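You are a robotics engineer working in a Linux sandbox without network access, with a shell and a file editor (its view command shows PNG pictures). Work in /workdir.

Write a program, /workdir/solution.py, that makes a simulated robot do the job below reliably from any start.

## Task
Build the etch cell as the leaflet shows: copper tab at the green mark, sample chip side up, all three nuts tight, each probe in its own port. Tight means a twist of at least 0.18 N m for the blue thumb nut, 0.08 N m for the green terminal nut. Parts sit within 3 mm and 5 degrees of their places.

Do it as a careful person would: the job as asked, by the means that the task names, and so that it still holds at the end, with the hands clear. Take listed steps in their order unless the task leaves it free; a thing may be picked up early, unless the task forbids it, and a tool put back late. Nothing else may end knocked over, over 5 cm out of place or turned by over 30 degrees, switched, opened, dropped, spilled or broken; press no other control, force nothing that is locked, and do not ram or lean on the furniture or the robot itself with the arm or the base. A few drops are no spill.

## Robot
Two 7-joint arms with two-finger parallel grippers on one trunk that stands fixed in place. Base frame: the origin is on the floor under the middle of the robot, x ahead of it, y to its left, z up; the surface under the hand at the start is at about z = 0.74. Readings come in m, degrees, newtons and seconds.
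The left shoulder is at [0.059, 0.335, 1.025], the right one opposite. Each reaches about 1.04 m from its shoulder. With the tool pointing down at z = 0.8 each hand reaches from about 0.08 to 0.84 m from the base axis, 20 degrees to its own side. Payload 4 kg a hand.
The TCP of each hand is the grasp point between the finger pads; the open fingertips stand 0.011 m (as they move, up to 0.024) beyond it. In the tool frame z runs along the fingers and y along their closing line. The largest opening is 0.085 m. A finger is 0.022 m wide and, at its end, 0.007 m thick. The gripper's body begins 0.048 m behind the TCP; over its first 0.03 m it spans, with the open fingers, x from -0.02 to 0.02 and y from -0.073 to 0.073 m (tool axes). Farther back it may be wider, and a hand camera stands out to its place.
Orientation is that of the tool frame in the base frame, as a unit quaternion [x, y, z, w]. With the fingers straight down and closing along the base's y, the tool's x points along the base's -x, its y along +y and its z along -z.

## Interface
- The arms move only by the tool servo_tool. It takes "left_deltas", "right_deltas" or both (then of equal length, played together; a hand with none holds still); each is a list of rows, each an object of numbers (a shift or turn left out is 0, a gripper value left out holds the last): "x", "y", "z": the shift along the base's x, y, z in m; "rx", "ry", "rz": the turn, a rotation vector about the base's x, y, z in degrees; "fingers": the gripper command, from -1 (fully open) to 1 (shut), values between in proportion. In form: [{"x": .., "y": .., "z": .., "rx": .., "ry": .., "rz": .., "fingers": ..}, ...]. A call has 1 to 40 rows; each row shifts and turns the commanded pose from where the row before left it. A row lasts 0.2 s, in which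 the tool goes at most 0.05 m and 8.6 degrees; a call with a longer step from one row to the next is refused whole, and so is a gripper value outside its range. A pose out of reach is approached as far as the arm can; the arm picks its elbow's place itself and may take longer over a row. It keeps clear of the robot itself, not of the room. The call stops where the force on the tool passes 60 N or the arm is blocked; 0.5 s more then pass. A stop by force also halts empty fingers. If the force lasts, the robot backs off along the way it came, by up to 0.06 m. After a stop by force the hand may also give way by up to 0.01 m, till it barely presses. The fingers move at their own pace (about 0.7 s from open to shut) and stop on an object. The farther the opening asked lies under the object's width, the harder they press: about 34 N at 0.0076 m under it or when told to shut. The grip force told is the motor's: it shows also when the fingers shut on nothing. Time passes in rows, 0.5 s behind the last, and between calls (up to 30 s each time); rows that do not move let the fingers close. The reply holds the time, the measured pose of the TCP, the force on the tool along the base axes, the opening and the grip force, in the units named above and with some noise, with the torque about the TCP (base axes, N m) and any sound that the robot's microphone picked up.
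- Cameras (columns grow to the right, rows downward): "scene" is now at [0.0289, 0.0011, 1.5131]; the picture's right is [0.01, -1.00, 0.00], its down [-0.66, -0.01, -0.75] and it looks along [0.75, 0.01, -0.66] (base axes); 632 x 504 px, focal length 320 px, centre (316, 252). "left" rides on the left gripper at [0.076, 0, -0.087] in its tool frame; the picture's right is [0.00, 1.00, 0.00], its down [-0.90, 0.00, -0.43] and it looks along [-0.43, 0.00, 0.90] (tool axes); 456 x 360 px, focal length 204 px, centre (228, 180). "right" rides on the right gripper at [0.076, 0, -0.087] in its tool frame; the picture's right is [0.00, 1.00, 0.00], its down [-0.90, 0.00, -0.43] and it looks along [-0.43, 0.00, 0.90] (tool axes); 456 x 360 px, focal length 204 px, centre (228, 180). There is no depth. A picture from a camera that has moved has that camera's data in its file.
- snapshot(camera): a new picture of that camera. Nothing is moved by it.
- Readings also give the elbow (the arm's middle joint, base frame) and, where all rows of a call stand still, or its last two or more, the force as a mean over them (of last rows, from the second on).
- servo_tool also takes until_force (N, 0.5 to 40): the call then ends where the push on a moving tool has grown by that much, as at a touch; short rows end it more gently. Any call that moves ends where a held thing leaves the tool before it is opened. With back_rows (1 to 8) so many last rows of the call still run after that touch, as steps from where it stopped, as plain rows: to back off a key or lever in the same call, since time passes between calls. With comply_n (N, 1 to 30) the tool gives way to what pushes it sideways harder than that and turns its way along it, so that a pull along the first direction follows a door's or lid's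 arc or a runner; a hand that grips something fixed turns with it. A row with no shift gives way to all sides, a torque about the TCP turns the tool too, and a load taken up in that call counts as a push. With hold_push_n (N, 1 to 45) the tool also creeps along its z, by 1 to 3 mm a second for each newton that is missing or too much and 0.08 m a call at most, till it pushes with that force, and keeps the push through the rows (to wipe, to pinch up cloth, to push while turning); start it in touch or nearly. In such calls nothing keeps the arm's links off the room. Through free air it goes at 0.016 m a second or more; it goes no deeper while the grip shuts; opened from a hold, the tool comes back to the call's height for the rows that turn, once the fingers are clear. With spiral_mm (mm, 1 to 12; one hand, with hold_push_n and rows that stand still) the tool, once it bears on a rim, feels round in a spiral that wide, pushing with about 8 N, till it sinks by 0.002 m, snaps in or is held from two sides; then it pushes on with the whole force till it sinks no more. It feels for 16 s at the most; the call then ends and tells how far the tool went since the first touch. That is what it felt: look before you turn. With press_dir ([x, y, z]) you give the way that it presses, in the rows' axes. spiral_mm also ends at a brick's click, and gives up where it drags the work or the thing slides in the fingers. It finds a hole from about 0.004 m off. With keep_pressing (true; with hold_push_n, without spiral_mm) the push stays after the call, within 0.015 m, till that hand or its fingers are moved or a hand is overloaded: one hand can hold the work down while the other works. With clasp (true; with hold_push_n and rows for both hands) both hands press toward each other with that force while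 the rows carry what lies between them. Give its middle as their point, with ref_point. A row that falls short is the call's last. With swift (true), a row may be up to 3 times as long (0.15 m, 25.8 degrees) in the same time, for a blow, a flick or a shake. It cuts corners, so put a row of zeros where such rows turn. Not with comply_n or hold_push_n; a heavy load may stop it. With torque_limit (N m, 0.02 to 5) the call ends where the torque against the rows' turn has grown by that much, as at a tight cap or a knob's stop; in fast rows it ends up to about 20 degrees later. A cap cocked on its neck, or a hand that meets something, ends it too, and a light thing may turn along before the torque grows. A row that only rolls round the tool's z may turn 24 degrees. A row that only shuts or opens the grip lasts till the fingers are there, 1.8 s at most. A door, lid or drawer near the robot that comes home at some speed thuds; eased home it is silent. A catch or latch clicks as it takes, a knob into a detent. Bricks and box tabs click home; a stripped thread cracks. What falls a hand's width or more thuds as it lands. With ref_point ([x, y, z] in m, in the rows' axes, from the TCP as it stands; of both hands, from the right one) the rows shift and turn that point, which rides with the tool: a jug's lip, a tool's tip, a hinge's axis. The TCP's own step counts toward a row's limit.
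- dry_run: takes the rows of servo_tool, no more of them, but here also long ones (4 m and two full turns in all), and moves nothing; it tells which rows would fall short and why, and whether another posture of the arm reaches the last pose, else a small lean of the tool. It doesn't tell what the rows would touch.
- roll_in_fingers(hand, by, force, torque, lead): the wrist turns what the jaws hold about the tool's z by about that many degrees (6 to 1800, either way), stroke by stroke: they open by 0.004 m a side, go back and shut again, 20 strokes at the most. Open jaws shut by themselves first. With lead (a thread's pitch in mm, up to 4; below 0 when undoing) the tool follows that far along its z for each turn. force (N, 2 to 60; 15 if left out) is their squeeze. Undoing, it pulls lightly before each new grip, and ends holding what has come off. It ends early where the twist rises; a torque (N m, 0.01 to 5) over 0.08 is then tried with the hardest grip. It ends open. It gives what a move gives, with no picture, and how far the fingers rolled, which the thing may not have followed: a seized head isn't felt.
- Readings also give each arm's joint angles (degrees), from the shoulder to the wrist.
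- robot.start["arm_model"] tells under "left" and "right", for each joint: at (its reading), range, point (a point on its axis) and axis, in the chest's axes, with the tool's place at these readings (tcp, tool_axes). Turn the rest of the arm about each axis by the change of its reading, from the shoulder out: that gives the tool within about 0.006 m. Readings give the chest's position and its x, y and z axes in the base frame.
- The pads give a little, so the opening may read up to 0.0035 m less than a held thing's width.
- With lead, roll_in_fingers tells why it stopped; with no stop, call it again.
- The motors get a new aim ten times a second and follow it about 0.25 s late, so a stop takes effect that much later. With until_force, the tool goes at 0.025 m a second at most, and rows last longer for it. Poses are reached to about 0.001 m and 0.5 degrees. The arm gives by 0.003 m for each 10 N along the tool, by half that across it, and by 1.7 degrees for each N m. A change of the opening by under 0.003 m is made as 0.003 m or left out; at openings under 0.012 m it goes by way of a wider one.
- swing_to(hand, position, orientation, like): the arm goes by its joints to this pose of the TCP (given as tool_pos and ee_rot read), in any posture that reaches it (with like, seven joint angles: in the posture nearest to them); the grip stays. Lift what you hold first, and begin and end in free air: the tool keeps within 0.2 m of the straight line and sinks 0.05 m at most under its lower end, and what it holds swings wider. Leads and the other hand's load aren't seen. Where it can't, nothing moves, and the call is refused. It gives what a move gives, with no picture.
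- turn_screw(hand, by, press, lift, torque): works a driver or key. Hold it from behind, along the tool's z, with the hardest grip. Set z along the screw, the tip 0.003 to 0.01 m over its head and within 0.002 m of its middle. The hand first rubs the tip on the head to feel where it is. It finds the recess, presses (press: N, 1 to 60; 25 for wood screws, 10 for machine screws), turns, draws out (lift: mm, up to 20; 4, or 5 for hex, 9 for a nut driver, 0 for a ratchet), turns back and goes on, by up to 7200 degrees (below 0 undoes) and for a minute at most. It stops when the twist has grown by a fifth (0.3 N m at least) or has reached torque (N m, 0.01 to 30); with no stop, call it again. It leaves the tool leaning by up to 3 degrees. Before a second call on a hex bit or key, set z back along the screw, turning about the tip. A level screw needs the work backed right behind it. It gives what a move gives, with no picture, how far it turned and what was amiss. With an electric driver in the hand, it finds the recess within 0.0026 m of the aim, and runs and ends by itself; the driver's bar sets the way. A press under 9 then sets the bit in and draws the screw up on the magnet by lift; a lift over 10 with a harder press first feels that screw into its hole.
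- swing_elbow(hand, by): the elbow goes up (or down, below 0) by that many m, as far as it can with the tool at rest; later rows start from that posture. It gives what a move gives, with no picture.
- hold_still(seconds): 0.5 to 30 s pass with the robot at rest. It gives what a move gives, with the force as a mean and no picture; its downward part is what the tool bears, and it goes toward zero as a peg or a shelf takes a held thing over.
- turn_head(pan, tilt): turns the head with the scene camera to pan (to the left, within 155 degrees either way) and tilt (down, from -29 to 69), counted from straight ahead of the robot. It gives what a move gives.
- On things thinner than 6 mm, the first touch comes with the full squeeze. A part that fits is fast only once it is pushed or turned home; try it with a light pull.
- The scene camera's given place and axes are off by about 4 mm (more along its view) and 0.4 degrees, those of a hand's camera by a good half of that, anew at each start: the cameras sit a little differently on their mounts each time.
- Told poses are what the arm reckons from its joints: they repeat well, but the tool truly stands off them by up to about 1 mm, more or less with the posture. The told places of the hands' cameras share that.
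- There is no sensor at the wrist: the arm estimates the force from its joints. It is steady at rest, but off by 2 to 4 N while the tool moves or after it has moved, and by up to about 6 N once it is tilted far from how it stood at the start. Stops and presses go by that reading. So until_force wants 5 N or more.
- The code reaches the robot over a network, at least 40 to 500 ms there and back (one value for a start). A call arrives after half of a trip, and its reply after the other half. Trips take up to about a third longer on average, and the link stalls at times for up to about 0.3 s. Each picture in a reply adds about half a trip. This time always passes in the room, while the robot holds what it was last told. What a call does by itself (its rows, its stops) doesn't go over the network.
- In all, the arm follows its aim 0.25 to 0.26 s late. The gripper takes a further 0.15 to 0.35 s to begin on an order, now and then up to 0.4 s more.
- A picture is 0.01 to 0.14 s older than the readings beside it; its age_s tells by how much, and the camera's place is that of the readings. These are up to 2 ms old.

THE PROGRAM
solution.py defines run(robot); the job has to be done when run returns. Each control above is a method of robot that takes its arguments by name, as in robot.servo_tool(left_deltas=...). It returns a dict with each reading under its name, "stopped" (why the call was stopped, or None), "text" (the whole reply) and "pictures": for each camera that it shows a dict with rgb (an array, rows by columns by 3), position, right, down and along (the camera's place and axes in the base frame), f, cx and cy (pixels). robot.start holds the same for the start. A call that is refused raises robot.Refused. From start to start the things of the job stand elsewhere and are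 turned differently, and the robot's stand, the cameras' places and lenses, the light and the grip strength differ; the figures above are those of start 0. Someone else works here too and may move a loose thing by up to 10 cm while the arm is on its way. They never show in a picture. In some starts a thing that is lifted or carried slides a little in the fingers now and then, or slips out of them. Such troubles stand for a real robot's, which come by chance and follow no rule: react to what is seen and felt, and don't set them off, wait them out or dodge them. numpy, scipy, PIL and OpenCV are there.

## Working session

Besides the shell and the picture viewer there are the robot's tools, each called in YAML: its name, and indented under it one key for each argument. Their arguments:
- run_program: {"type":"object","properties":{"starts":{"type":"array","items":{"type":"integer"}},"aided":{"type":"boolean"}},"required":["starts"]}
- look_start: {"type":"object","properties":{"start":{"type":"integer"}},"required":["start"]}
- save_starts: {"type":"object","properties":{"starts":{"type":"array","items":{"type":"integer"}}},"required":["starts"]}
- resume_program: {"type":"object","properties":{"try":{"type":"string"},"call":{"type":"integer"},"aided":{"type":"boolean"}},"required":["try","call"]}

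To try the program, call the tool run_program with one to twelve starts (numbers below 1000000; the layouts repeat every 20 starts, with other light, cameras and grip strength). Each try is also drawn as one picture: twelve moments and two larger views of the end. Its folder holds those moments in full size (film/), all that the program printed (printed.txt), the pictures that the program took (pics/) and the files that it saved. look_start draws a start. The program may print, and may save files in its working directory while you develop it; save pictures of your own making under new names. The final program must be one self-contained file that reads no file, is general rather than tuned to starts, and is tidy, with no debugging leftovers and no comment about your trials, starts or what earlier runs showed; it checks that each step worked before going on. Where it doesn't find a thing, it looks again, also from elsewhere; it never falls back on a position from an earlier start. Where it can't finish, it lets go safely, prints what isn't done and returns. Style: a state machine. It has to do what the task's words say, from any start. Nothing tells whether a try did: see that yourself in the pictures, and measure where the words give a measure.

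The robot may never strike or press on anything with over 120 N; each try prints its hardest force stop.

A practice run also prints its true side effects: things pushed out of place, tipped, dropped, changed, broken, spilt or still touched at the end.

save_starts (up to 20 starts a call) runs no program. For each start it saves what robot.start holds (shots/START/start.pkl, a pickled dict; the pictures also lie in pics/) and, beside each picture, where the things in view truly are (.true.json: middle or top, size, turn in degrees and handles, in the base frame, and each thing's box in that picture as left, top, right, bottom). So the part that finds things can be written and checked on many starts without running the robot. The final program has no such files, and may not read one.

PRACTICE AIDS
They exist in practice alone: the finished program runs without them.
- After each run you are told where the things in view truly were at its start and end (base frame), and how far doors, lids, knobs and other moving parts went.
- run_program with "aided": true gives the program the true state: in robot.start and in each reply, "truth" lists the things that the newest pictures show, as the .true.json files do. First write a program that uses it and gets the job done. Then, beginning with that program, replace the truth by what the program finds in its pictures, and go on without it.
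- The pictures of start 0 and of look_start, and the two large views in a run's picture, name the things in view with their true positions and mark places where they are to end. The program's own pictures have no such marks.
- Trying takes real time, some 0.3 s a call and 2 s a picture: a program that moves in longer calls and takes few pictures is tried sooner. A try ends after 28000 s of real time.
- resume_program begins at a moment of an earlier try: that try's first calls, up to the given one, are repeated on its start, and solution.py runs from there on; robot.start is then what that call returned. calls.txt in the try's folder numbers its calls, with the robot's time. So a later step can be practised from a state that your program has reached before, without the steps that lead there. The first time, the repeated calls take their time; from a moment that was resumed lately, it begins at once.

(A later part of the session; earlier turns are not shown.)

```bash
cd /workdir; cat src/b_vision.py
```

```text
# ---------------------------------------------------------------------------------------------
# Pictures
# ---------------------------------------------------------------------------------------------

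def to_hsv(rgb):
    return cv2.cvtColor(np.float32(rgb).reshape(-1, 1, 3) / 255, cv2.COLOR_RGB2HSV).reshape(rgb.shape)


def sample(image, pixels):
    """The image at an array of pixel positions with two leading axes; zero outside of it."""
    return cv2.remap(image, np.float32(pixels), None, cv2.INTER_LINEAR)


class View:
    """A hand camera's picture. It shares `mount`, the error of the camera's told place, with its hand."""

    def __init__(self, picture, tcp, mount, opening):
        self.rgb = cv2.GaussianBlur(np.float32(picture["rgb"]), (0, 0), 0.6)
        self.focal = picture["f"]
        self.centre = np.array([picture["cx"], picture["cy"]]) - 0.5
        axes = np.array([picture["right"], picture["down"], picture["along"]]).T
        self.tool = frame(tcp, Rotation.from_matrix(axes @ CAMERA_IN_TOOL[:3, :3].T).as_rotvec(degrees=True))
        self.told = self.tool @ CAMERA_IN_TOOL
        self.mount = mount
        self.masks = {}
        self.free = np.zeros(self.rgb.shape[:2], np.float32)
        self.free[2:-2, 2:-2] = 1
        for hull in gripper_hulls(opening):
            corners = cv2.convexHull(np.int32(np.round(self.project(carry(self.tool, hull)))))
            cv2.fillConvexPoly(self.free, corners, 0)
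        self.free = cv2.erode(self.free, np.ones((3, 3), np.uint8))

    def camera(self, mount=None):
        mount = self.mount if mount is None else mount
        return self.told @ frame(mount[:3], mount[3:])

    @property
    def eye(self):
        return self.camera()[:3, 3]

    def project(self, points, mount=None):
        local = carry(inv(self.camera(mount)), points)
        return local[..., :2] / np.maximum(local[..., 2:], 1.0) * self.focal + self.centre

    def on_plane(self, pixel, z):
        ray = self.camera()[:3, :3] @ np.append((pixel - self.centre) / self.focal, 1)
        return self.eye + ray * (z - self.eye[2]) / min(ray[2], -1e-6)

    def scale(self, point):
        """Pixels per millimetre at a point."""
        return self.focal / max(carry(inv(self.camera()), point)[2], 1.0)

    def shows(self, pixels):
        return sample(self.free, pixels[None])[0] > 0.99

    def colours(self, points):
        """The HSV colours at those of the points that are in view."""
        pixels = self.project(points)
        seen = self.shows(pixels)
        return to_hsv(sample(self.rgb, pixels[None])[0])[seen]

    def mask(self, colour):
        if colour not in self.masks:
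            self.masks[colour] = np.uint8((colour.match(to_hsv(self.rgb)) > 0.5) & (self.free > 0))
        return self.masks[colour]

    def trace(self, pixels, normals, span, colour=None):
        """Finds an edge along each outward normal: its offset, and whether there is a clear one."""
        steps = np.arange(-span - 2.5, span + 1.01, 0.5)
        along = normals[:, ::-1] * (1, -1)
        lines = pixels[:, None] + steps[:, None] * normals[:, None]
        profile = sum(sample(self.rgb, lines + k * along[:, None]) for k in (-1, 0, 1)) / 3
        slope = norm(profile[:, 4:] - profile[:, 2:-2], axis=2)
        offsets = steps[3:-1]
        before, peak, after = slope[:, :-2], slope[:, 1:-1], slope[:, 2:]
        merit = np.sqrt(peak) * (peak >= before) * (peak > after) * np.exp(-0.5 * (offsets[1:-1] / span) ** 2)
        if colour is not None:
            inside = colour.match(to_hsv(profile[:, :-6]))
            merit *= 0.35 + 0.65 * inside
        rows, best = np.arange(len(pixels)), merit.argmax(axis=1)
        before, peak, after = before[rows, best], peak[rows, best], after[rows, best]
        offset = offsets[1:-1][best] + 0.25 * np.clip((after - before) / np.maximum(2 * peak - before - after, 1e-3), -1, 1)
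        return offset, (merit[rows, best] > 0) & (peak > 5)


def solve(residuals, start, centre, sigma, rounds=3, trust=1.0):
    """Robust least squares on residuals in units of their noise, with a normal prior on the unknowns.

    trust, under 1, allows for residuals that are not independent of each other.
    """
    x = np.array(start, float)
    free = np.flatnonzero(sigma)
    for _ in range(rounds):
        r = residuals(x)
        jacobian = np.array([(residuals(x + 0.01 * np.eye(len(x))[i]) - r) / 0.01 for i in free]).T
        weighted = trust * jacobian.T / (1 + (r / 1.5) ** 2)
        prior = np.asarray(sigma, float)[free] ** -2
        x[free] -= np.linalg.solve(weighted @ jacobian + np.diag(prior), weighted @ r + prior * (x - centre)[free])
    return x


@dataclass
class Fit:
    pose: np.ndarray
    quality: float


# ---------------------------------------------------------------------------------------------
# Fitting parts to the edges in the pictures
# ---------------------------------------------------------------------------------------------

@lru_cache(maxsize=None)
def edge_samples(kind):
    """Points on the slab's edges, their outward normals, the depth of the wall under each and whether its foot shows."""
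    samples = []
    for outline in kind.outlines:
        for start, end in zip(np.array(outline.path[:-1], float), np.array(outline.path[1:], float)):
            length = norm(end - start)
            way = (end - start) / length
            samples += [((*(start + s * way), outline.z), (way[1], -way[0], 0), outline.depth, outline.footed)
                        for s in np.linspace(2.5, length - 2.5, int(length / (3 if length < 60 else 5)))]
    for x, radius, z, depth in kind.holes:
        samples += [(way * radius + (x, 0, z), -way, depth, False) for way in circle(1, 0, 12)]
    return tuple(map(np.array, zip(*samples)))


def hidden(eye, points, thing, margin):
    """Whether the thing's boxes, grown by a margin, stand between the eye and each point."""
    to_local = inv(thing.pose)
    start = carry(to_local, points)
    way = carry(to_local, eye) - start
    way[np.abs(way) < 1e-6] = 1e-6
    result = np.zeros(len(points), bool)
    for box in thing.kind.boxes:
        corners = box.corners()
        times = (np.array([corners[0] - margin, corners[6] + margin])[:, None] - start) / way
        result |= np.maximum(times.min(axis=0).max(axis=1), 0) < np.minimum(times.max(axis=0).min(axis=1), 1)
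    return result


def image_normals(view, points, outward, along):
    pixels = view.project(points)
    tangent = view.project(points + 0.5 * along) - pixels
    normals = tangent[:, ::-1] * (1, -1) / np.maximum(norm(tangent, axis=1, keepdims=True), 1e-9)
    sign = np.sign(np.sum(normals * (view.project(points + 0.5 * outward) - pixels), axis=1))
    return pixels, normals * sign[:, None]


@dataclass
class Edges:
    """Model points, and the picture's edges that were matched to them."""
    view: View
    points: np.ndarray
    pixels: np.ndarray
    normals: np.ndarray
    noise: np.ndarray
    sought: int

    def misses(self, pose, mount=None):
        return np.sum((self.view.project(carry(pose, self.points), mount) - self.pixels) * self.normals, axis=1)


def slab_edges(kind, pose, view, span, others=()):
    """The slab's silhouette, and the top edges over walls that show wide enough to tell both apart."""
    tops, normals, depths, footed = edge_samples(kind)
    feet, outward = tops - depths[:, None] * UP, normals @ pose[:3, :3].T
    pixels, across = image_normals(view, carry(pose, tops), outward, np.cross(pose[:3, 2], outward))
    wall = np.sum((view.project(carry(pose, feet)) - pixels) * across, axis=1)
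    at_foot = footed & (wall > 0)
    at_top = ~at_foot | (wall > 2 * span)
    local, outward = np.vstack([tops[at_top], feet[at_foot]]), np.vstack([outward[at_top], outward[at_foot]])
    noise = 0.12 * span + np.append(0.3 * np.clip(wall[at_top], 0, 2.5), 0.15 * np.clip(wall[at_foot], 0, 1.5))

    points = carry(pose, local)
    pixels, across = image_normals(view, points, outward, np.cross(pose[:3, 2], outward))
    seen = view.shows(pixels) & view.shows(pixels + 2 * across) & view.shows(pixels - 2 * across)
    seen &= ~hidden(view.eye, points, Thing(kind, pose), -0.3)
    for other in others:
        seen &= ~hidden(view.eye, points, other, 2.0)
    offset, clear = view.trace(pixels, across, span, kind.colour)
    use = seen & clear
    return Edges(view, local[use], (pixels + offset[:, None] * across)[use], across[use], noise[use], int(seen.sum()))


def round_edges(kind, pose, view, span, others=()):
    """The silhouette of a round part: the outer arcs of its drums' rims."""
    rims = [np.vstack([circle(diameter / 2, z, 2 * int(diameter)) for z in ends]) for diameter, *ends in kind.drums]
    shapes = [np.float32(view.project(carry(pose, rim))) for rim in rims]
    parts = []
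    for (diameter, _, _), rim, shape in zip(kind.drums, rims, shapes):
        corners = cv2.convexHull(shape, returnPoints=False)[:, 0]
        local, pixels = rim[corners], shape[corners]
        tangents = np.roll(pixels, -1, axis=0) - np.roll(pixels, 1, axis=0)
        across = tangents[:, ::-1] * (1, -1) / np.maximum(norm(tangents, axis=1, keepdims=True), 1e-6)
        seen = view.shows(pixels) & view.shows(pixels + 2 * across)
        for other in shapes:
            if other is not shape:
                seen &= cover(pixels, other, 1.5, 0.1) < 0.5
        for other in others:
            seen &= ~hidden(view.eye, carry(pose, local), other, -0.5)
        offset, clear = view.trace(pixels, across, span, kind.colour if diameter == kind.width else None)
        parts.append((local, pixels + offset[:, None] * across, across, seen, seen & clear))
    local, pixels, across, seen, use = map(np.concatenate, zip(*parts))
    return Edges(view, local[use], pixels[use], across[use], np.full(use.sum(), 0.3 + 0.12 * span), int(seen.sum()))


def face_points(kind):
    """Points on the slab's top faces, a little inside their edges."""
    points, normals, *_ = edge_samples(kind)
    return points - 3 * normals


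def face_match(kind, pose, views, others=()):
    """The share of the slab's top that has its colour."""
    colours = []
    for view in views:
        points = carry(pose, face_points(kind))
        seen = ~hidden(view.eye, points, Thing(kind, pose), -0.3)
        for other in others:
            seen &= ~hidden(view.eye, points, other, 1.0)
        if seen.any():
            colours.append(view.colours(points[seen]))
    colours = np.vstack(colours) if colours else np.zeros((0, 3))
    if len(colours) < 10:
        return 0.0
    return float(surface_match(kind, colours).mean())


def surface_match(kind, hsv):
    match = kind.colour.match(hsv)
    if kind is COPPER:      # glare bleaches the bare metal
        match = np.maximum(match, 0.6 * Colour(value=(0.93, 2)).match(hsv))
    return match


def fit_edges(kind, guess, views, sigma, spans=(7, 5, 3, 2, 2), others=(), axes=None):
    """Fits the pose to the edges. sigma tells how well the guess is known, in the given axes or the part's own."""
    axes = guess if axes is None else axes
    slab = isinstance(kind, Slab)

    def pose_at(v):
        return axes @ frame(v[:3], v[3:]) @ inv(axes) @ guess

    x = np.zeros(6)
    for span in spans:
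        found = [(slab_edges if slab else round_edges)(kind, pose_at(x), view, span, others) for view in views]
        if sum(len(edges.points) for edges in found) < (20 if slab else 8):
            return Fit(guess, 0.0)
        x = solve(lambda v: np.concatenate([e.misses(pose_at(v)) / e.noise for e in found]),
                  x, np.zeros(6), sigma, trust=1.0 if slab else 0.3)
    pose = pose_at(x)
    close = sum(np.sum(np.abs(edges.misses(pose)) < 0.7 + edges.noise) for edges in found)
    share = close / sum(edges.sought for edges in found)
    colour = face_match(kind, pose, views, others) / 0.5 if slab else round_match(kind, pose, views) / 0.4
    return Fit(pose, share * min(1.0, colour))


WORKSPACE = ((270, -700), (870, 700))


def top_view(kind, views, z, xs, ys):
    """The views blended on a level plane: where they show it, the slab's colour there and the edges' tensor."""
    grid = np.dstack([*np.meshgrid(xs, ys), np.full((len(ys), len(xs)), z)])
    total, weights = 0.0, 0.0
    for view in views:
        pixels = view.project(grid)
        top = sample(view.rgb, pixels)
        weight = cv2.erode(np.float32(sample(view.free, pixels) > 0.99), np.ones((3, 3), np.uint8))
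        weight *= np.float32((view.eye[2] - z) / norm(grid - view.eye, axis=2)) ** 10
        along_x, along_y = (cv2.Sobel(top, cv2.CV_32F, *order, scale=0.2) for order in ((1, 0), (0, 1)))
        tensor = [np.sum(a * b, axis=2) for a, b in ((along_x, along_x), (along_x, along_y), (along_y, along_y))]
        total = total + weight * np.float32([surface_match(kind, to_hsv(top)), *tensor])
        weights = weights + weight
    return np.float32(weights > 0), *(total / np.maximum(weights, 1e-12))


def slab_candidates(kind, views, z, count=4):
    """Rough poses of a slab whose underside is near z, by matching its outline in a top view."""
    cell = 4.0
    outline = kind.outlines[0]
    xs, ys = (np.arange(low - 60, high + 60, cell) for low, high in zip(*WORKSPACE))
    valid, match, xx, xy, yy = top_view(kind, views, z + outline.z, xs, ys)
    local, normals, *_ = edge_samples(kind)
    on_outline = (local[:, 2] == outline.z) & (np.abs(normals).max(axis=1) == 1)
    local, normals = local[on_outline], normals[on_outline]
    inside = local - (3 if kind is BODY else 8) * normals
    half = int(np.abs(local[:, :2]).max() * 1.45 / cell) + 2

    def mean_over(image, points, yaw):
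        kernel = np.zeros((2 * half + 1,) * 2, np.float32)
        cells = np.int32(np.round(carry(level((0, 0, 0), yaw), points)[:, :2] / cell)) + half
        np.add.at(kernel, (cells[:, 1], cells[:, 0]), 1 / len(points))
        seen, total = (cv2.filter2D(a, -1, kernel, borderType=cv2.BORDER_CONSTANT) for a in (valid, image * valid))
        return (total / np.maximum(seen, 0.6)).clip(0)

    best, best_yaw = np.zeros(valid.shape), np.zeros(valid.shape)
    for yaw in np.arange(0, 360 // len(kind.turns), 4):
        score = mean_over(match, inside, yaw)
        for axis, power in ((0, 0.4), (1, 0.8)):
            c, s, _ = heading(yaw + 90 * axis)
            across = (c * c * xx + 2 * c * s * xy + s * s * yy).clip(0)
            edge = np.float32(np.clip((np.sqrt(across) - np.sqrt((xx + yy - across).clip(0))) / 18, 0, 1))
            score = score * mean_over(edge, local[np.abs(normals[:, axis]) == 1], yaw) ** power
        best_yaw[score > best] = yaw
        best = np.maximum(best, score)
    poses = []
    while len(poses) < count and best.max() > 0.15:
        row, column = np.unravel_index(best.argmax(), best.shape)
        poses.append(level((xs[column], ys[row], z), best_yaw[row, column]))
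        cv2.circle(best, (int(column), int(row)), int(kind.width / 2 / cell), 0, -1)
    return poses


def in_workspace(point):
    return bool(np.all(point[:2] > WORKSPACE[0]) and np.all(point[:2] < WORKSPACE[1]))


# ---------------------------------------------------------------------------------------------
# Finding round parts by drawing them into the picture
# ---------------------------------------------------------------------------------------------

def patches(view, colour):
    """The middle and the area of each patch of a colour."""
    _, _, stats, middles = cv2.connectedComponentsWithStats(view.mask(colour))
    return [(middle, area) for middle, area in zip(middles[1:], stats[1:, cv2.CC_STAT_AREA]) if area >= 8]


def cover(pixels, corners, swell, blur):
    """How much of each pixel the convex hull of the corners covers, in a blurred picture."""
    hull = cv2.convexHull(np.float32(corners))[:, 0]
    outward = (np.roll(hull, -1, axis=0) - hull)[:, ::-1] * np.float32((1, -1))
    outward /= np.maximum(norm(outward, axis=1, keepdims=True), 1e-6)
    distance = (outward @ pixels.T - np.sum(outward * hull, axis=1, keepdims=True)).max(axis=0)
    return 0.5 - 0.5 * np.tanh((distance - np.float32(swell)) / np.float32(blur))


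class Window:
    """The pixels on and round a part, and the background that they would show without it."""

    def __init__(self, kind, pose, view, blur, others):
        self.view, self.blur = view, np.hypot(1.2 * blur, 1.1)
        eye = carry(inv(pose), view.eye)[2]
        self.shapes = []        # the walls and faces as convex shapes, the farthest first
        for diameter, bottom, top in sorted(kind.drums, key=lambda drum: -max(drum[1] - eye, eye - drum[2])):
            middle = carry(pose, [(0, 0, (bottom + top) / 2)])
            if top < kind.high and any(hidden(view.eye, middle, other, 0)[0] for other in others):
                continue
            face = top if 2 * eye > bottom + top else bottom
            self.shapes += [np.vstack([circle(diameter / 2, z) for z in (bottom, top)]), circle(diameter / 2, face)]
            bore = circle(kind.bore / 2, face)
        if kind.bore:
            self.shapes.append(bore)

        part = np.zeros(view.free.shape, np.uint8)
        for shape in self.shapes:
            cv2.fillConvexPoly(part, cv2.convexHull(np.int32(np.round(view.project(carry(pose, shape))))), 1)
        left, top, width, height = cv2.boundingRect(part)
        left, top = max(left - 16, 0), max(top - 16, 0)
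        area = np.s_[top:top + height + 32, left:left + width + 32]
        rgb, free, part = view.rgb[area], view.free[area], part[area]
        part = part | (grown(part, 6) & view.mask(kind.colour)[area])
        outside = free * (1 - grown(part, 2))
        background = sum(share * cv2.GaussianBlur(np.dstack([rgb * outside[..., None], outside]), (0, 0), reach)
                         for share, reach in ((1, 1), (1e-3, 6)))
        background = background[..., :3] / np.maximum(background[..., 3:], 1e-12)
        change = cv2.GaussianBlur((rgb - background) * (free * grown(part, 2))[..., None], (0, 0), blur)
        use = grown(part, int(1.5 + blur)) * free > 0
        if blur > 1.5:
            use[::2] = use[:, ::2] = False
        self.pixels = np.float32(np.argwhere(use)[:, ::-1] + (left, top))
        self.background = cv2.GaussianBlur(background, (0, 0), blur)[use]
        self.colours = self.background + change[use]

    def misses(self, pose, swell):
        """The picture less the drawn part, whose shapes get the colours and shading that suit best."""
        slope = (self.pixels - self.pixels.mean(axis=0)).T / 20
        open_share, layers = 1.0, []
        for index, shape in reversed(list(enumerate(self.shapes))):
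            share = open_share * cover(self.pixels, self.view.project(carry(pose, shape)), swell, self.blur)
            layers += [share] if index % 2 else [share, *(share * slope)]
            open_share = open_share - share
        layers = np.array(layers)
        own = self.colours - open_share[:, None] * self.background
        return own - layers.T @ np.linalg.solve(layers @ layers.T + 0.01 * np.eye(len(layers)), layers @ own)

    def explained(self, pose, swell):
        left, whole = (np.minimum(norm(change, axis=1), 60) ** 2
                       for change in (self.misses(pose, swell), self.colours - self.background))
        return 1 - left.sum() / (whole + 1).sum()


def grown(mask, by):
    return cv2.dilate(mask, cv2.getStructuringElement(cv2.MORPH_ELLIPSE, (2 * by + 1,) * 2))


def round_match(kind, pose, views):
    """The share of the part's coloured drum that has its colour."""
    points = carry(pose, np.vstack([circle(0.36 * kind.width, z) for z in (kind.high - 1, kind.high)]))
    matches = np.concatenate([kind.colour.match(view.colours(points)) for view in views])
    return float(matches.mean()) if len(matches) >= 10 else 0.0


def fit_round(kind, guess, views, sigma, blurs=(2.5, 1.6, 0.7, 0.7), others=()):
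    """Fits the pose to the pictures. sigma tells how well the guess is known, in the part's own axes."""
    centred = guess @ frame(kind.middle * UP)

    def pose_at(v):
        return centred @ frame(v[:3], v[3:6]) @ frame(-kind.middle * UP)

    x = np.zeros(7)     # the last unknown is how much the lens widens or narrows the shapes
    for blur in blurs:
        windows = [Window(kind, pose_at(x), view, blur, others) for view in views]
        windows = [window for window in windows if len(window.pixels) > 25]
        if not windows:
            return Fit(guess, 0.0)
        x = solve(lambda v: np.concatenate([w.misses(pose_at(v), v[6]).ravel() for w in windows]) / (20 * blur),
                  x, np.zeros(7), (*sigma, 0.2), trust=0.06 * blur ** 3)
    pose = pose_at(x)
    explained = np.mean([window.explained(pose, x[6]) for window in windows])
    return Fit(pose, float(explained) * min(1.0, round_match(kind, pose, views) / 0.4))


def centred_at(kind, point, turn=(0, 0, 0)):
    return frame(point, turn) @ frame(-kind.middle * UP)


def fit_any_way_up(kind, point, views, others=()):
    """Fits a round part that may stand, lean, lie on its side or stand on its head."""
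    loose = (8, 8, 8, 25, 25, 0)
    upright = fit_round(kind, centred_at(kind, point), views, (8, 8, 8, 0, 0, 0), others=others)
    point = carry(upright.pose, kind.middle * UP) if upright.quality > 0.5 else point
    turns = [(0, 0, 0), (180, 0, 0)] + [25 * heading(way) for way in range(0, 360, 90)]
    turns += [90 * heading(way) for way in range(0, 360, 30)]
    rough = [fit_round(kind, centred_at(kind, point, turn), views, loose, (2.5, 1.6), others) for turn in turns]
    fits = [fit_round(kind, fit.pose, views, loose, others=others) for fit in sorted(rough, key=lambda f: -f.quality)[:4]]
    best = max(fits, key=lambda f: f.quality)
    if kind is RING and tilt_of(best.pose) > 90:
        best.pose = best.pose @ frame(kind.height * UP, (180, 0, 0))
    if tilt_of(best.pose) < 15 or upright.quality > best.quality - 0.012:
        return upright
    return best


def round_candidates(kind, views, z):
    """Points near height z where the views show a patch of the part's colour and size, the surest first."""
    sightings = []
    for view in views:
        for pixel, area in patches(view, kind.colour):
            point = view.on_plane(pixel, z)
            size = area / (kind.width * max(kind.width, kind.high - kind.low) * view.scale(point) ** 2)
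            if in_workspace(point) and 0.2 < size < 2.2:
                sightings.append(point)
    points = []
    while sightings:
        group = max(([p for p in sightings if norm(p - seed) < 13] for seed in sightings), key=len)
        points.append(np.mean(group, axis=0))
        sightings = [p for p in sightings if norm(p - points[-1]) > 14]
    return points


def nearest_views(views, point, count=3):
    """Those of the views that show the point and its surroundings from nearest by."""
    showing = [view for view in views if view.shows(view.project(point + circle(12, 0, 8))).all()]
    return sorted(showing, key=lambda view: norm(view.eye - point))[:count]


# ---------------------------------------------------------------------------------------------
# Calibrating a hand camera
# ---------------------------------------------------------------------------------------------

def pad_edges(view, span):
    """The outlines of the wide open finger pads, matched in the picture."""
    samples = []
    for side in (-1, 1):
        y, z = side * WIDEST / 2, 10.05
        samples += [((-10.2, y, z - back), (0, -side, 0), (0, 0, 1)) for back in np.linspace(5, 20, 5)]
        samples += [((x, y, z), (0, -side, 0), (1, 0, 0)) for x in np.linspace(-7, 7, 5)]
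        samples += [((9.3, y + side * out, z), (1, 0, 0), (0, 1, 0)) for out in (2, 3, 4, 5)]
    local, outward, along = np.array(samples, float).transpose(1, 0, 2)
    axes = view.tool[:3, :3].T
    pixels, across = image_normals(view, carry(view.tool, local), outward @ axes, along @ axes)
    offset, clear = view.trace(pixels, across, span, Colour(value=(-1, 0.4)))
    found = pixels + offset[:, None] * across
    use = clear & (sample(view.rgb, (found + 3 * across)[None])[0].max(axis=1) > 100)
    return Edges(view, local[use], found[use], across[use], np.full(use.sum(), 0.15 * span), len(local))


def calibrate(views, base):
    """Finds the views' mount error from the finger pads and from the base seen from several sides."""
    mount = views[0].mount
    x = np.zeros(6)
    for span in (9, 6, 4, 3, 2, 2):
        pads = [pad_edges(view, span) for view in views]
        pose = base @ level(x[:3], x[5])
        edges = [slab_edges(BASE, pose, view, span) for view in views]

        def residuals(v):
            moved = base @ level(v[:3], v[5])
            return np.concatenate([e.misses(moved, v[6:]) / e.noise for e in edges]
                                  + [e.misses(e.view.tool, v[6:]) / e.noise for e in pads])

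        result = solve(residuals, np.append(x, mount), np.zeros(12), (20, 20, 3, 0, 0, 5, 3, 3, 3, 0.3, 0.3, 0.3), 4)
        x, mount[:] = result[:6], result[6:]
    pose = base @ level(x[:3], x[5])
    close = sum(np.sum(np.abs(e.misses(pose)) < 0.7 + e.noise) for e in edges)
    return Fit(pose, close / max(sum(e.sought for e in edges), 1))
```

```bash
cd /workdir; cat src/d_plan.py src/e_world.py; head -70 dev/tail.py
```

```text
# ---------------------------------------------------------------------------------------------
# Choosing a grasp
# ---------------------------------------------------------------------------------------------

FINGER_GAP = 5.0        # on each side of a part, with the fingers open round it
TIP_GAP = 1.1           # between the fingertips and what a part lies on
LIFT = 55.0


def room_among(things, points, padding):
    """The smallest gap between the points and the things, each taken as a column that stands on the table."""
    if np.any(points[:, 2] - padding < TABLE_Z + 0.5):
        return 0.0
    room = 20.0
    for thing in things:
        hull = carry(thing.pose, thing.kind.hull())
        near = np.all((points > (*hull.min(axis=0)[:2] - 30, 0)) & (points < hull.max(axis=0) + 30), axis=1)
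        if not near.any():
            continue
        if isinstance(thing.kind, Round):
            middle = hull.mean(axis=0)
            gaps = norm((points[near] - middle)[:, :2], axis=1) - norm((hull - middle)[:, :2], axis=1).max()
            columns = [(gaps, points[near, 2] - hull[:, 2].max())]
        else:
            x, y, z = carry(inv(thing.pose), points[near]).T
            columns = [(np.hypot((abs(x - box.x) - box.length / 2).clip(0), (abs(y - box.y) - box.width / 2).clip(0)),
                        z - box.top) for box in thing.kind.boxes]
        for gaps, heights in columns:
            room = np.min((gaps - padding[near])[heights - padding[near] < 0.5], initial=room)
    return room


def hand_room(things, tool, width):
    """The room that the hand has there, with the fingers shut on this width or open round it."""
    return min(room_among(things, carry(tool, points), padding)
               for points, padding in (hand_points(width + 2 * FINGER_GAP), tip_points(width)))


@dataclass
class Plan:
    hand: Hand
    grip: np.ndarray    # the tool's pose in the part's frame
    start: np.ndarray   # the part's pose as it is taken
    goal: np.ndarray    # and as it is let go


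@dataclass(eq=False)
class Target:
    """Where a part may be put."""
    poses: list
    entry: float = 0.0
    lowest_tips: float = TIP_GAP    # over the part's lowest point
    along_axis: bool = False        # whether the tool has to be in line with the part


def stances(hand, poses, grip, lift):
    """Those of the part's poses at which the arm can hold it by this grip, each with a cost, the best first."""
    result = []
    for pose in poses:
        tool = pose @ grip
        if tool[2, 2] > -0.33:
            continue
        lean, roll = hand.attitude(tool)
        reach = norm(hand.arm(raised(tool, lift)))
        outward = -tool[:3, 2] @ heading(bearing(hand.arm(tool)))
        if 300 < reach < REACH and 20 < roll < 270 and outward < 0.5:
            result.append((norm(lean) / 10 + (abs(roll - 110) / 70) ** 2 + max(reach - 695, 0) / 10 + 4 * max(outward, 0), pose))
    return sorted(result, key=lambda stance: stance[0])


def grip_band(kind):
    """The middle and the half height of the band of the part's side that the fingers may take."""
    low, high = (kind.low, kind.high) if isinstance(kind, Round) else (kind.boxes[0].bottom, kind.boxes[0].top)
    half = min(high - low, 20) / 2
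    return high - half, half


def grips(kind, target):
    """Grips that have the edge of the fingertips at the middle of the band, each with a cost."""
    middle, _ = grip_band(kind)
    if isinstance(kind, Round):
        sites, pitches = [(0, 0)], (0,) if target.along_axis else range(-180, 180, 5)
    else:
        sites = product((-27, 27) if kind is COPPER else (-24, -12, 0, 12, 24), (0, 180))
        pitches = np.arange(-25, 25.1, 2.5)
    for (x, yaw), pitch in product(sites, pitches):
        yield abs(x) / 10, tool_pose((x, 0, middle), yaw, pitch) @ frame((0, 0, -fingertip(kind.width)))


def deepest(kind, pose, grip, lowest_tips):
    """How much deeper the grip can be before the fingertips come too near to what the part rests on."""
    tool = pose @ grip
    tips = carry(tool, [(x, 0, fingertip(kind.width)) for x in (-PAD_HALF, PAD_HALF)])
    return (tips[:, 2].min() - carry(pose, kind.hull())[:, 2].min() - lowest_tips) / -tool[2, 2]


def overlap(kind, grip):
    """Over what height the pads bear on the part's side."""
    middle, half = grip_band(kind)
    tips = carry(grip, (0, 0, fingertip(kind.width)))
    xs = (0,) if isinstance(kind, Round) else tips[0] + np.linspace(-9, 9, 7)
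    x, _, z = carry(inv(grip), [(x, 0, middle + z) for x in xs for z in np.linspace(-half, half, 81)]).T
    return 2 * half * np.mean((abs(x) < PAD_HALF - 1.5) & (z < fingertip(kind.width)))


def roomiest(options, grip, kind, things):
    """The cheapest of the stances in which the hand has room, with its cost."""
    best = (np.inf, None)
    for cost, pose in options:
        if cost >= best[0]:
            break
        room = hand_room(things, pose @ grip, kind.width)
        if isinstance(kind, Slab):
            points, padding = hand_points(kind.width + 2 * FINGER_GAP)
            room = min(room, 2 * room_among([Thing(kind, pose)], carry(pose @ grip, points), padding))
        if room > 1.5:
            best = min(best, (cost + 0.6 * max(8 - room, 0), pose), key=lambda stance: stance[0])
    return best


def plan_moves(thing, target, hands, obstacles):
    """Ways for one hand to take the thing to the target, the best first."""
    kind = thing.kind
    starts = [thing.pose] if isinstance(kind, Slab) else spun(thing.pose)
    shifts = (0,) if isinstance(kind, Slab) or target.along_axis else (0, -3, 3, -6, 6)
    options = []
    for hand, (grip_cost, shallow) in product(hands, list(grips(kind, target))):
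        picks = stances(hand, starts, shallow, LIFT)
        places = picks and stances(hand, target.poses, shallow, target.entry + 15)
        for shift in shifts if places else ():
            grip = shallow @ frame((shift, 0, 0))
            depth = min(grip_band(kind)[1], deepest(kind, picks[0][1], grip, TIP_GAP),
                        deepest(kind, places[0][1], grip, target.lowest_tips))
            for less in (0, 2, 4):
                deep = grip @ frame((0, 0, depth - less))
                bearing_height = overlap(kind, deep)
                if bearing_height > 1.9:
                    cost = grip_cost + abs(shift) / 3 + less / 2 + 20 / bearing_height
                    options.append((cost + picks[0][0] + places[0][0], cost, hand, deep, picks, places))
    found = []
    for bound, cost, hand, grip, picks, places in sorted(options, key=lambda option: option[0]):
        while found and found[0][0] <= bound:
            yield found.pop(0)[1]
        pick_cost, start = roomiest(picks, grip, kind, obstacles)
        place_cost, goal = roomiest(places if start is not None else (), grip, kind, obstacles)
        if goal is not None:
            found.append((cost + pick_cost + place_cost, Plan(hand, grip, start, goal)))
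            found.sort(key=lambda entry: entry[0])
    yield from (plan for _, plan in found)


def spun(pose):
    """The poses in which a round part looks the same."""
    return [pose @ level((0, 0, 0), yaw) for yaw in range(0, 360, 15)]


def free_spot(base, obstacles, radius):
    """A place on the bare table in front of the base, for both hands."""
    def merit(spot):
        ring = np.vstack([circle(r, TABLE_Z + 1) for r in np.arange(0, radius + 1, 15)]) + (*spot, 0)
        return 20 * room_among(obstacles, ring, np.zeros(len(ring))) - norm(spot - base[:2, 3]) - abs(spot[1]) / 2

    return max((np.array(spot, float) for spot in product(range(330, 500, 20), range(-180, 181, 30))), key=merit)


# ---------------------------------------------------------------------------------------------
# What is where
# ---------------------------------------------------------------------------------------------

GOOD_SLAB, GOOD_ROUND = 0.72, 0.8       # the quality from which a fit is believed


def believed(kind, fit, expected=False):
    """Whether the fit is good enough; less will do where the part was expected."""
    good = 0.35 if kind is BLACK_PROBE else 0.65 if kind in PROBES else GOOD_ROUND if isinstance(kind, Round) else GOOD_SLAB
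    return fit.quality > good * (0.75 if expected else 1) and carry(fit.pose, kind.hull())[:, 2].min() > TABLE_Z - 6


class World:
    def __init__(self):
        self.base, self.plate_tray, self.cell_tray = Thing(BASE), Thing(PLATE_TRAY), Thing(CELL_TRAY)
        self.parts = [Thing(step.kind) for step in STEPS]

    def things(self, but=None):
        """All things whose places are known."""
        things = [self.base, self.plate_tray, self.cell_tray, Thing(LEAFLET, self.cell_tray.pose), *self.parts]
        return [thing for thing in things if thing.pose is not None and thing is not but]

    def screens(self, but=None):
        """The things that can hide others."""
        return [thing for thing in self.things(but) if thing.kind is not LEAFLET]

    def top(self, but=None):
        return max((carry(thing.pose, thing.kind.hull())[:, 2].max() for thing in self.screens(but)), default=TABLE_Z)

    def host(self, step):
        return next(thing for thing in (self.base, *self.parts) if thing.kind is step.host)

    def seat(self, step, like=None):
        """Where the step's part belongs; of the ways round that it may lie, the one nearest to a given pose."""
        seat = self.host(step).pose @ frame(step.seat)
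        if like is None:
            return seat
        if isinstance(step.kind, Round):
            return level(seat[:3, 3], yaw_of(like))
        return max((seat @ level((0, 0, 0), turn) for turn in step.kind.turns), key=lambda pose: pose[:3, 0] @ like[:3, 0])

    def move_base(self, pose):
        for thing in self.parts:
            if thing.seated:
                thing.pose = pose @ inv(self.base.pose) @ thing.pose
        self.base.pose = pose

    # Searching pictures

    def find_base(self, views):
        """Finds the base anywhere, and tells its ends apart by the green mark."""
        fits = [fit_edges(BASE, pose, views, (10, 10, 3, 0, 0, 5)) for pose in slab_candidates(BASE, views, TABLE_Z)]
        mark = np.array(list(product(np.linspace(-15, 15, 7), (-72, -70), (20,))))
        for fit in sorted(fits, key=lambda f: -f.quality):
            for pose in (fit.pose, fit.pose @ level((0, 0, 0), 180)):
                green = np.concatenate([GREEN.match(view.colours(carry(pose, mark))) for view in views])
                if fit.quality > 0.55 and green.sum() > max(5, 0.3 * len(green)):
                    self.move_base(pose)
                    return True
        return False

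    def find_trays(self, views):
        """Finds the trays on either side of the base; their fittings stand at the far end."""
        for pose in reversed(slab_candidates(CELL_TRAY, views, TABLE_Z)):
            tray = self.plate_tray if pose[1, 3] > self.base.pose[1, 3] else self.cell_tray
            fit = fit_edges(tray.kind, pose if pose[0, 1] > 0 else pose @ level((0, 0, 0), 180), views, (10, 10, 0, 0, 0, 5))
            if fit.quality > 0.5:
                tray.pose = fit.pose

    def find_all(self, views):
        """Finds the trays and the loose parts. A probe that wasn't seen is first sought in a free slot of the rack."""
        self.find_trays(views)
        loose = [thing for thing in self.parts if not thing.seated]
        for thing in loose:
            thing.pose = None
        for thing in sorted(loose, key=lambda thing: (isinstance(thing.kind, Round), thing.kind is BLACK_PROBE)):
            self.find(thing, views)
        for thing in loose:
            if thing.kind in PROBES and thing.pose is None:
                thing.pose = next((slot for slot in self.slots() if not self.taken(thing.kind, middle_of(thing.kind, slot))), None)

    def slots(self):
        if self.cell_tray.pose is None:
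            return []
        return [self.cell_tray.pose @ frame((x, RACK.y, RACK.top - 44)) for x in RACK_X]

    def find(self, thing, views):
        """Looks for a loose part anywhere in the pictures."""
        kind, thing.pose = thing.kind, None
        if isinstance(kind, Slab):
            guesses = slab_candidates(kind, views, TABLE_Z + 12)
            fits = [self.fit(thing, guess, views) for guess in guesses]
            fits = sorted(fits, key=lambda f: -f.quality)
        else:
            in_rack = [self.fit(thing, slot, views) for slot in self.slots()
                       if kind in PROBES and not self.taken(kind, carry(slot, kind.middle * UP))]
            points = (point for z in (755, 790) for point in round_candidates(kind, views, z) if not self.taken(kind, point))
            fits = chain(sorted(in_rack, key=lambda f: -f.quality),
                         (self.fit(thing, centred_at(kind, point), views) for point in points))
        for fit in fits:
            if believed(kind, fit) and in_workspace(fit.pose[:3, 3]) and not self.taken(kind, middle_of(kind, fit.pose)):
                thing.pose = fit.pose
                return True
        return False

    def taken(self, kind, point):
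        """Whether another part of its sort is known to be at this point."""
        return any(isinstance(other.kind, type(kind)) and norm(middle_of(other.kind, other.pose) - point) < 11
                   for other in self.parts if other.pose is not None)

    def fit(self, thing, guess, views):
        """Fits a loose part that is within a centimetre of the guess."""
        kind, others = thing.kind, self.screens(but=thing)
        if isinstance(kind, Slab):
            fit = fit_edges(kind, guess, views, (10, 10, 8, 4, 4, 5), others=[t for t in others if t.kind is BODY])
        else:
            point = middle_of(kind, guess)
            views = nearest_views(views, point)
            if not views:
                return Fit(guess, 0.0)
            if kind in PROBES and any(norm(carry(slot, kind.middle * UP) - point) < 8 for slot in self.slots()):
                return fit_round(kind, at_height(level(point), self.slots()[0][2, 3]), views, (3, 3, 0, 0, 0, 0), others=others)
            fit = fit_any_way_up(kind, point, views, others)
        return Fit(self.rested(kind, fit.pose), fit.quality)

    @staticmethod
    def rested(kind, pose):
        """The pose, set level on the table, a tray's floor or its rails if it is all but there."""
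        axis = pose[:3, 2]
        for way, slack in ((UP, 1.5), (-UP, 8), (heading(bearing(axis)), 8)):
            turn = turn_onto(axis, way)
            if norm(turn) < slack:
                pose = turned(pose, turn, middle_of(kind, pose))
                lowest = carry(pose, kind.hull())[:, 2].min()
                gap = min((TABLE_Z + floor - lowest for floor in (0, TRAY_FLOOR, RAIL_TOP)), key=abs)
                return raised(pose, gap) if abs(gap) < 3 else pose
        return pose

    # Following the cell

    def sight_cell(self, view, carried=()):
        """Measures the base anew, with what is on it; returns whether it was seen."""
        fit = fit_edges(BASE, at_height(self.base.pose, TABLE_Z), [view], (3, 3, 0.3, 0, 0, 1),
                        others=[*self.screens(but=self.base), *carried])
        if believed(BASE, fit):
            self.move_base(fit.pose)
        return believed(BASE, fit)

    def sight_host(self, step, view, carried):
        """Measures where the part that guides this step lies within its play."""
        host = self.host(step)
        if host is not self.base:
            fit = fit_edges(host.kind, host.pose, [view], (0.4, 0.4, 0, 0, 0, 0.3), (3, 2, 2),
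                            [*self.screens(but=host), *carried])
            if believed(host.kind, fit):
                host.pose = fit.pose

    def sight_seated(self, step, thing, views):
        """Whether the part is seen in the step's seat."""
        kind, seat, others = thing.kind, self.seat(step, like=thing.pose), self.screens(but=thing)
        if isinstance(kind, Slab):
            fit = fit_edges(kind, seat, views, (1, 1, 3, 1, 2, 1), others=[t for t in others if t.kind in PROBES])
        else:
            fit = fit_round(kind, seat, views, (0.5, 0.5, 3, 2, 2, 0), others=others)
        if not believed(kind, fit, expected=True) or norm((fit.pose - seat)[:3, 3]) > 2.5 or tilt_of(fit.pose) > 4:
            return False
        thing.pose, thing.seated = at_height(level(fit.pose[:3, 3], yaw_of(fit.pose)), seat[2, 3]), True
        return True


def middle_of(kind, pose):
    return carry(pose, (kind.middle if isinstance(kind, Round) else kind.height / 2) * UP)


# ======================================= DEV ONLY ============================================
import os as _os, pickle as _pk, json as _js, time as _tm, traceback as _tb, sys as _sys, io as _io
_CFG = _js.load(open('/workdir/dev/cfg.json'))
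_LOG = None
_N = [0]; _LAST = ['left']
def _P(*a):
    print(*a, file=_LOG, flush=True)
def _ps(T):
    return 'None' if T is None else '[%.1f %.1f %.1f y%.1f t%.1f]' % (*T[:3, 3], yaw_of(T), tilt_of(T))
def _d(a, b):
    d = inv(a) @ b
    return '(%.2f %.2f %.2f | %.1f %.1f %.1f)' % (*d[:3, 3], *turn_between(np.eye(4), d))
_print = print
def print(*a, **k):
    if 'file' in k: return _print(*a, **k)
    _P('PRINT', *a)
    _print('#%d' % _N[0], *a)

_call = Link.call
def _logged_call(self, control, **kw):
    t = _tm.time()
    try:
        r = _call(self, control, **kw)
    except Trouble as e:
        _P('  REFUSED', control, e); raise
    if control != 'dry_run' or _CFG.get('count_dry', True): _N[0] += 1
    h = kw.get('hand') or kw.get('camera') or ('left' if 'left_deltas' in kw else 'right')
    R = self.readings
    if control == 'snapshot':
        p = dict(r['pictures'][h]); cv2.imwrite('views/%03d.png' % _N[0], p.pop('rgb')[..., ::-1])
        _pk.dump((p, 1000 * np.array(R[h + '_tool_pos']) - _HE.get(h, 0) * UP, h, 1000 * R[h + '_opening']), open('views/%03d.pkl' % _N[0], 'wb'))
    elif control == 'hold_still' and kw['seconds'] == 0.5:
        h = _LAST[0]; _P('  #%d hold %s F %s' % (_N[0], np.round(np.array(R[h + '_tool_pos']) * 1000, 1).tolist(), R.get(h + '_mean force')))
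    elif control == 'dry_run':
        _P('  #%d dry %s' % (_N[0], r['text'][:200]))
    else:
        rows = kw.get(h + '_deltas', []); _LAST[0] = h
        extra = {k: v for k, v in kw.items() if 'deltas' not in k and k not in ('hand', 'position', 'orientation', 'like')}
        _P('  #%d t%.0f %s %s n%d %s pos %s F %s open %.1f gf %.0f j %s %s' % (_N[0], R['time_s'], control[:5], h[0], len(rows), extra or '', np.round(np.array(R[h + '_tool_pos']) * 1000, 1).tolist(), R[h + '_contact_force'], 1000 * R[h + '_opening'], R[h + '_grasp_force'], [int(v) for v in R[h + '_joint angles']], 'STOP ' + r['stopped'][:110] if r['stopped'] else ''))
        known = ('time_s', 'left', 'right', 'chest', 'head', 'stopped')
        rest = [l for l in r['text'].split('\n') if not l.startswith(known)]
        if rest: _P('     ', ' | '.join(rest)[:400])
    return r
Link.call = _logged_call

_look = Hand.look
def _logged_look(self):
    _HE[self.name] = self.height_error
    v = _look(self); v.n = _N[0]; v.opening = self.opening
    _META[v.n] = (self.name, v.opening)
    return v
Hand.look = _logged_look
_META = {}; _FITS = []; _HE = {}
_DEPTH = [0]
def _wrap_fit(f, name):
    def g(kind, guess, views, *a, **k):
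        _DEPTH[0] += 1
        try: fit = f(kind, guess, views, *a, **k)
        finally: _DEPTH[0] -= 1
        if not _DEPTH[0]:
            ns = [v.n for v in views]
            G = guess if np.ndim(guess) == 2 else centred_at(kind, guess)
            _P('    %s %s %s q%.2f %s d%s' % (name, kind.name, ns, fit.quality, _ps(fit.pose), _d(G, fit.pose)))
            _FITS.append((name, kind.name, ns, G, fit.pose, fit.quality))
        return fit
    return g
fit_edges = _wrap_fit(fit_edges, 'edge'); fit_round = _wrap_fit(fit_round, 'round'); fit_any_way_up = _wrap_fit(fit_any_way_up, 'any')
_cal = calibrate
```

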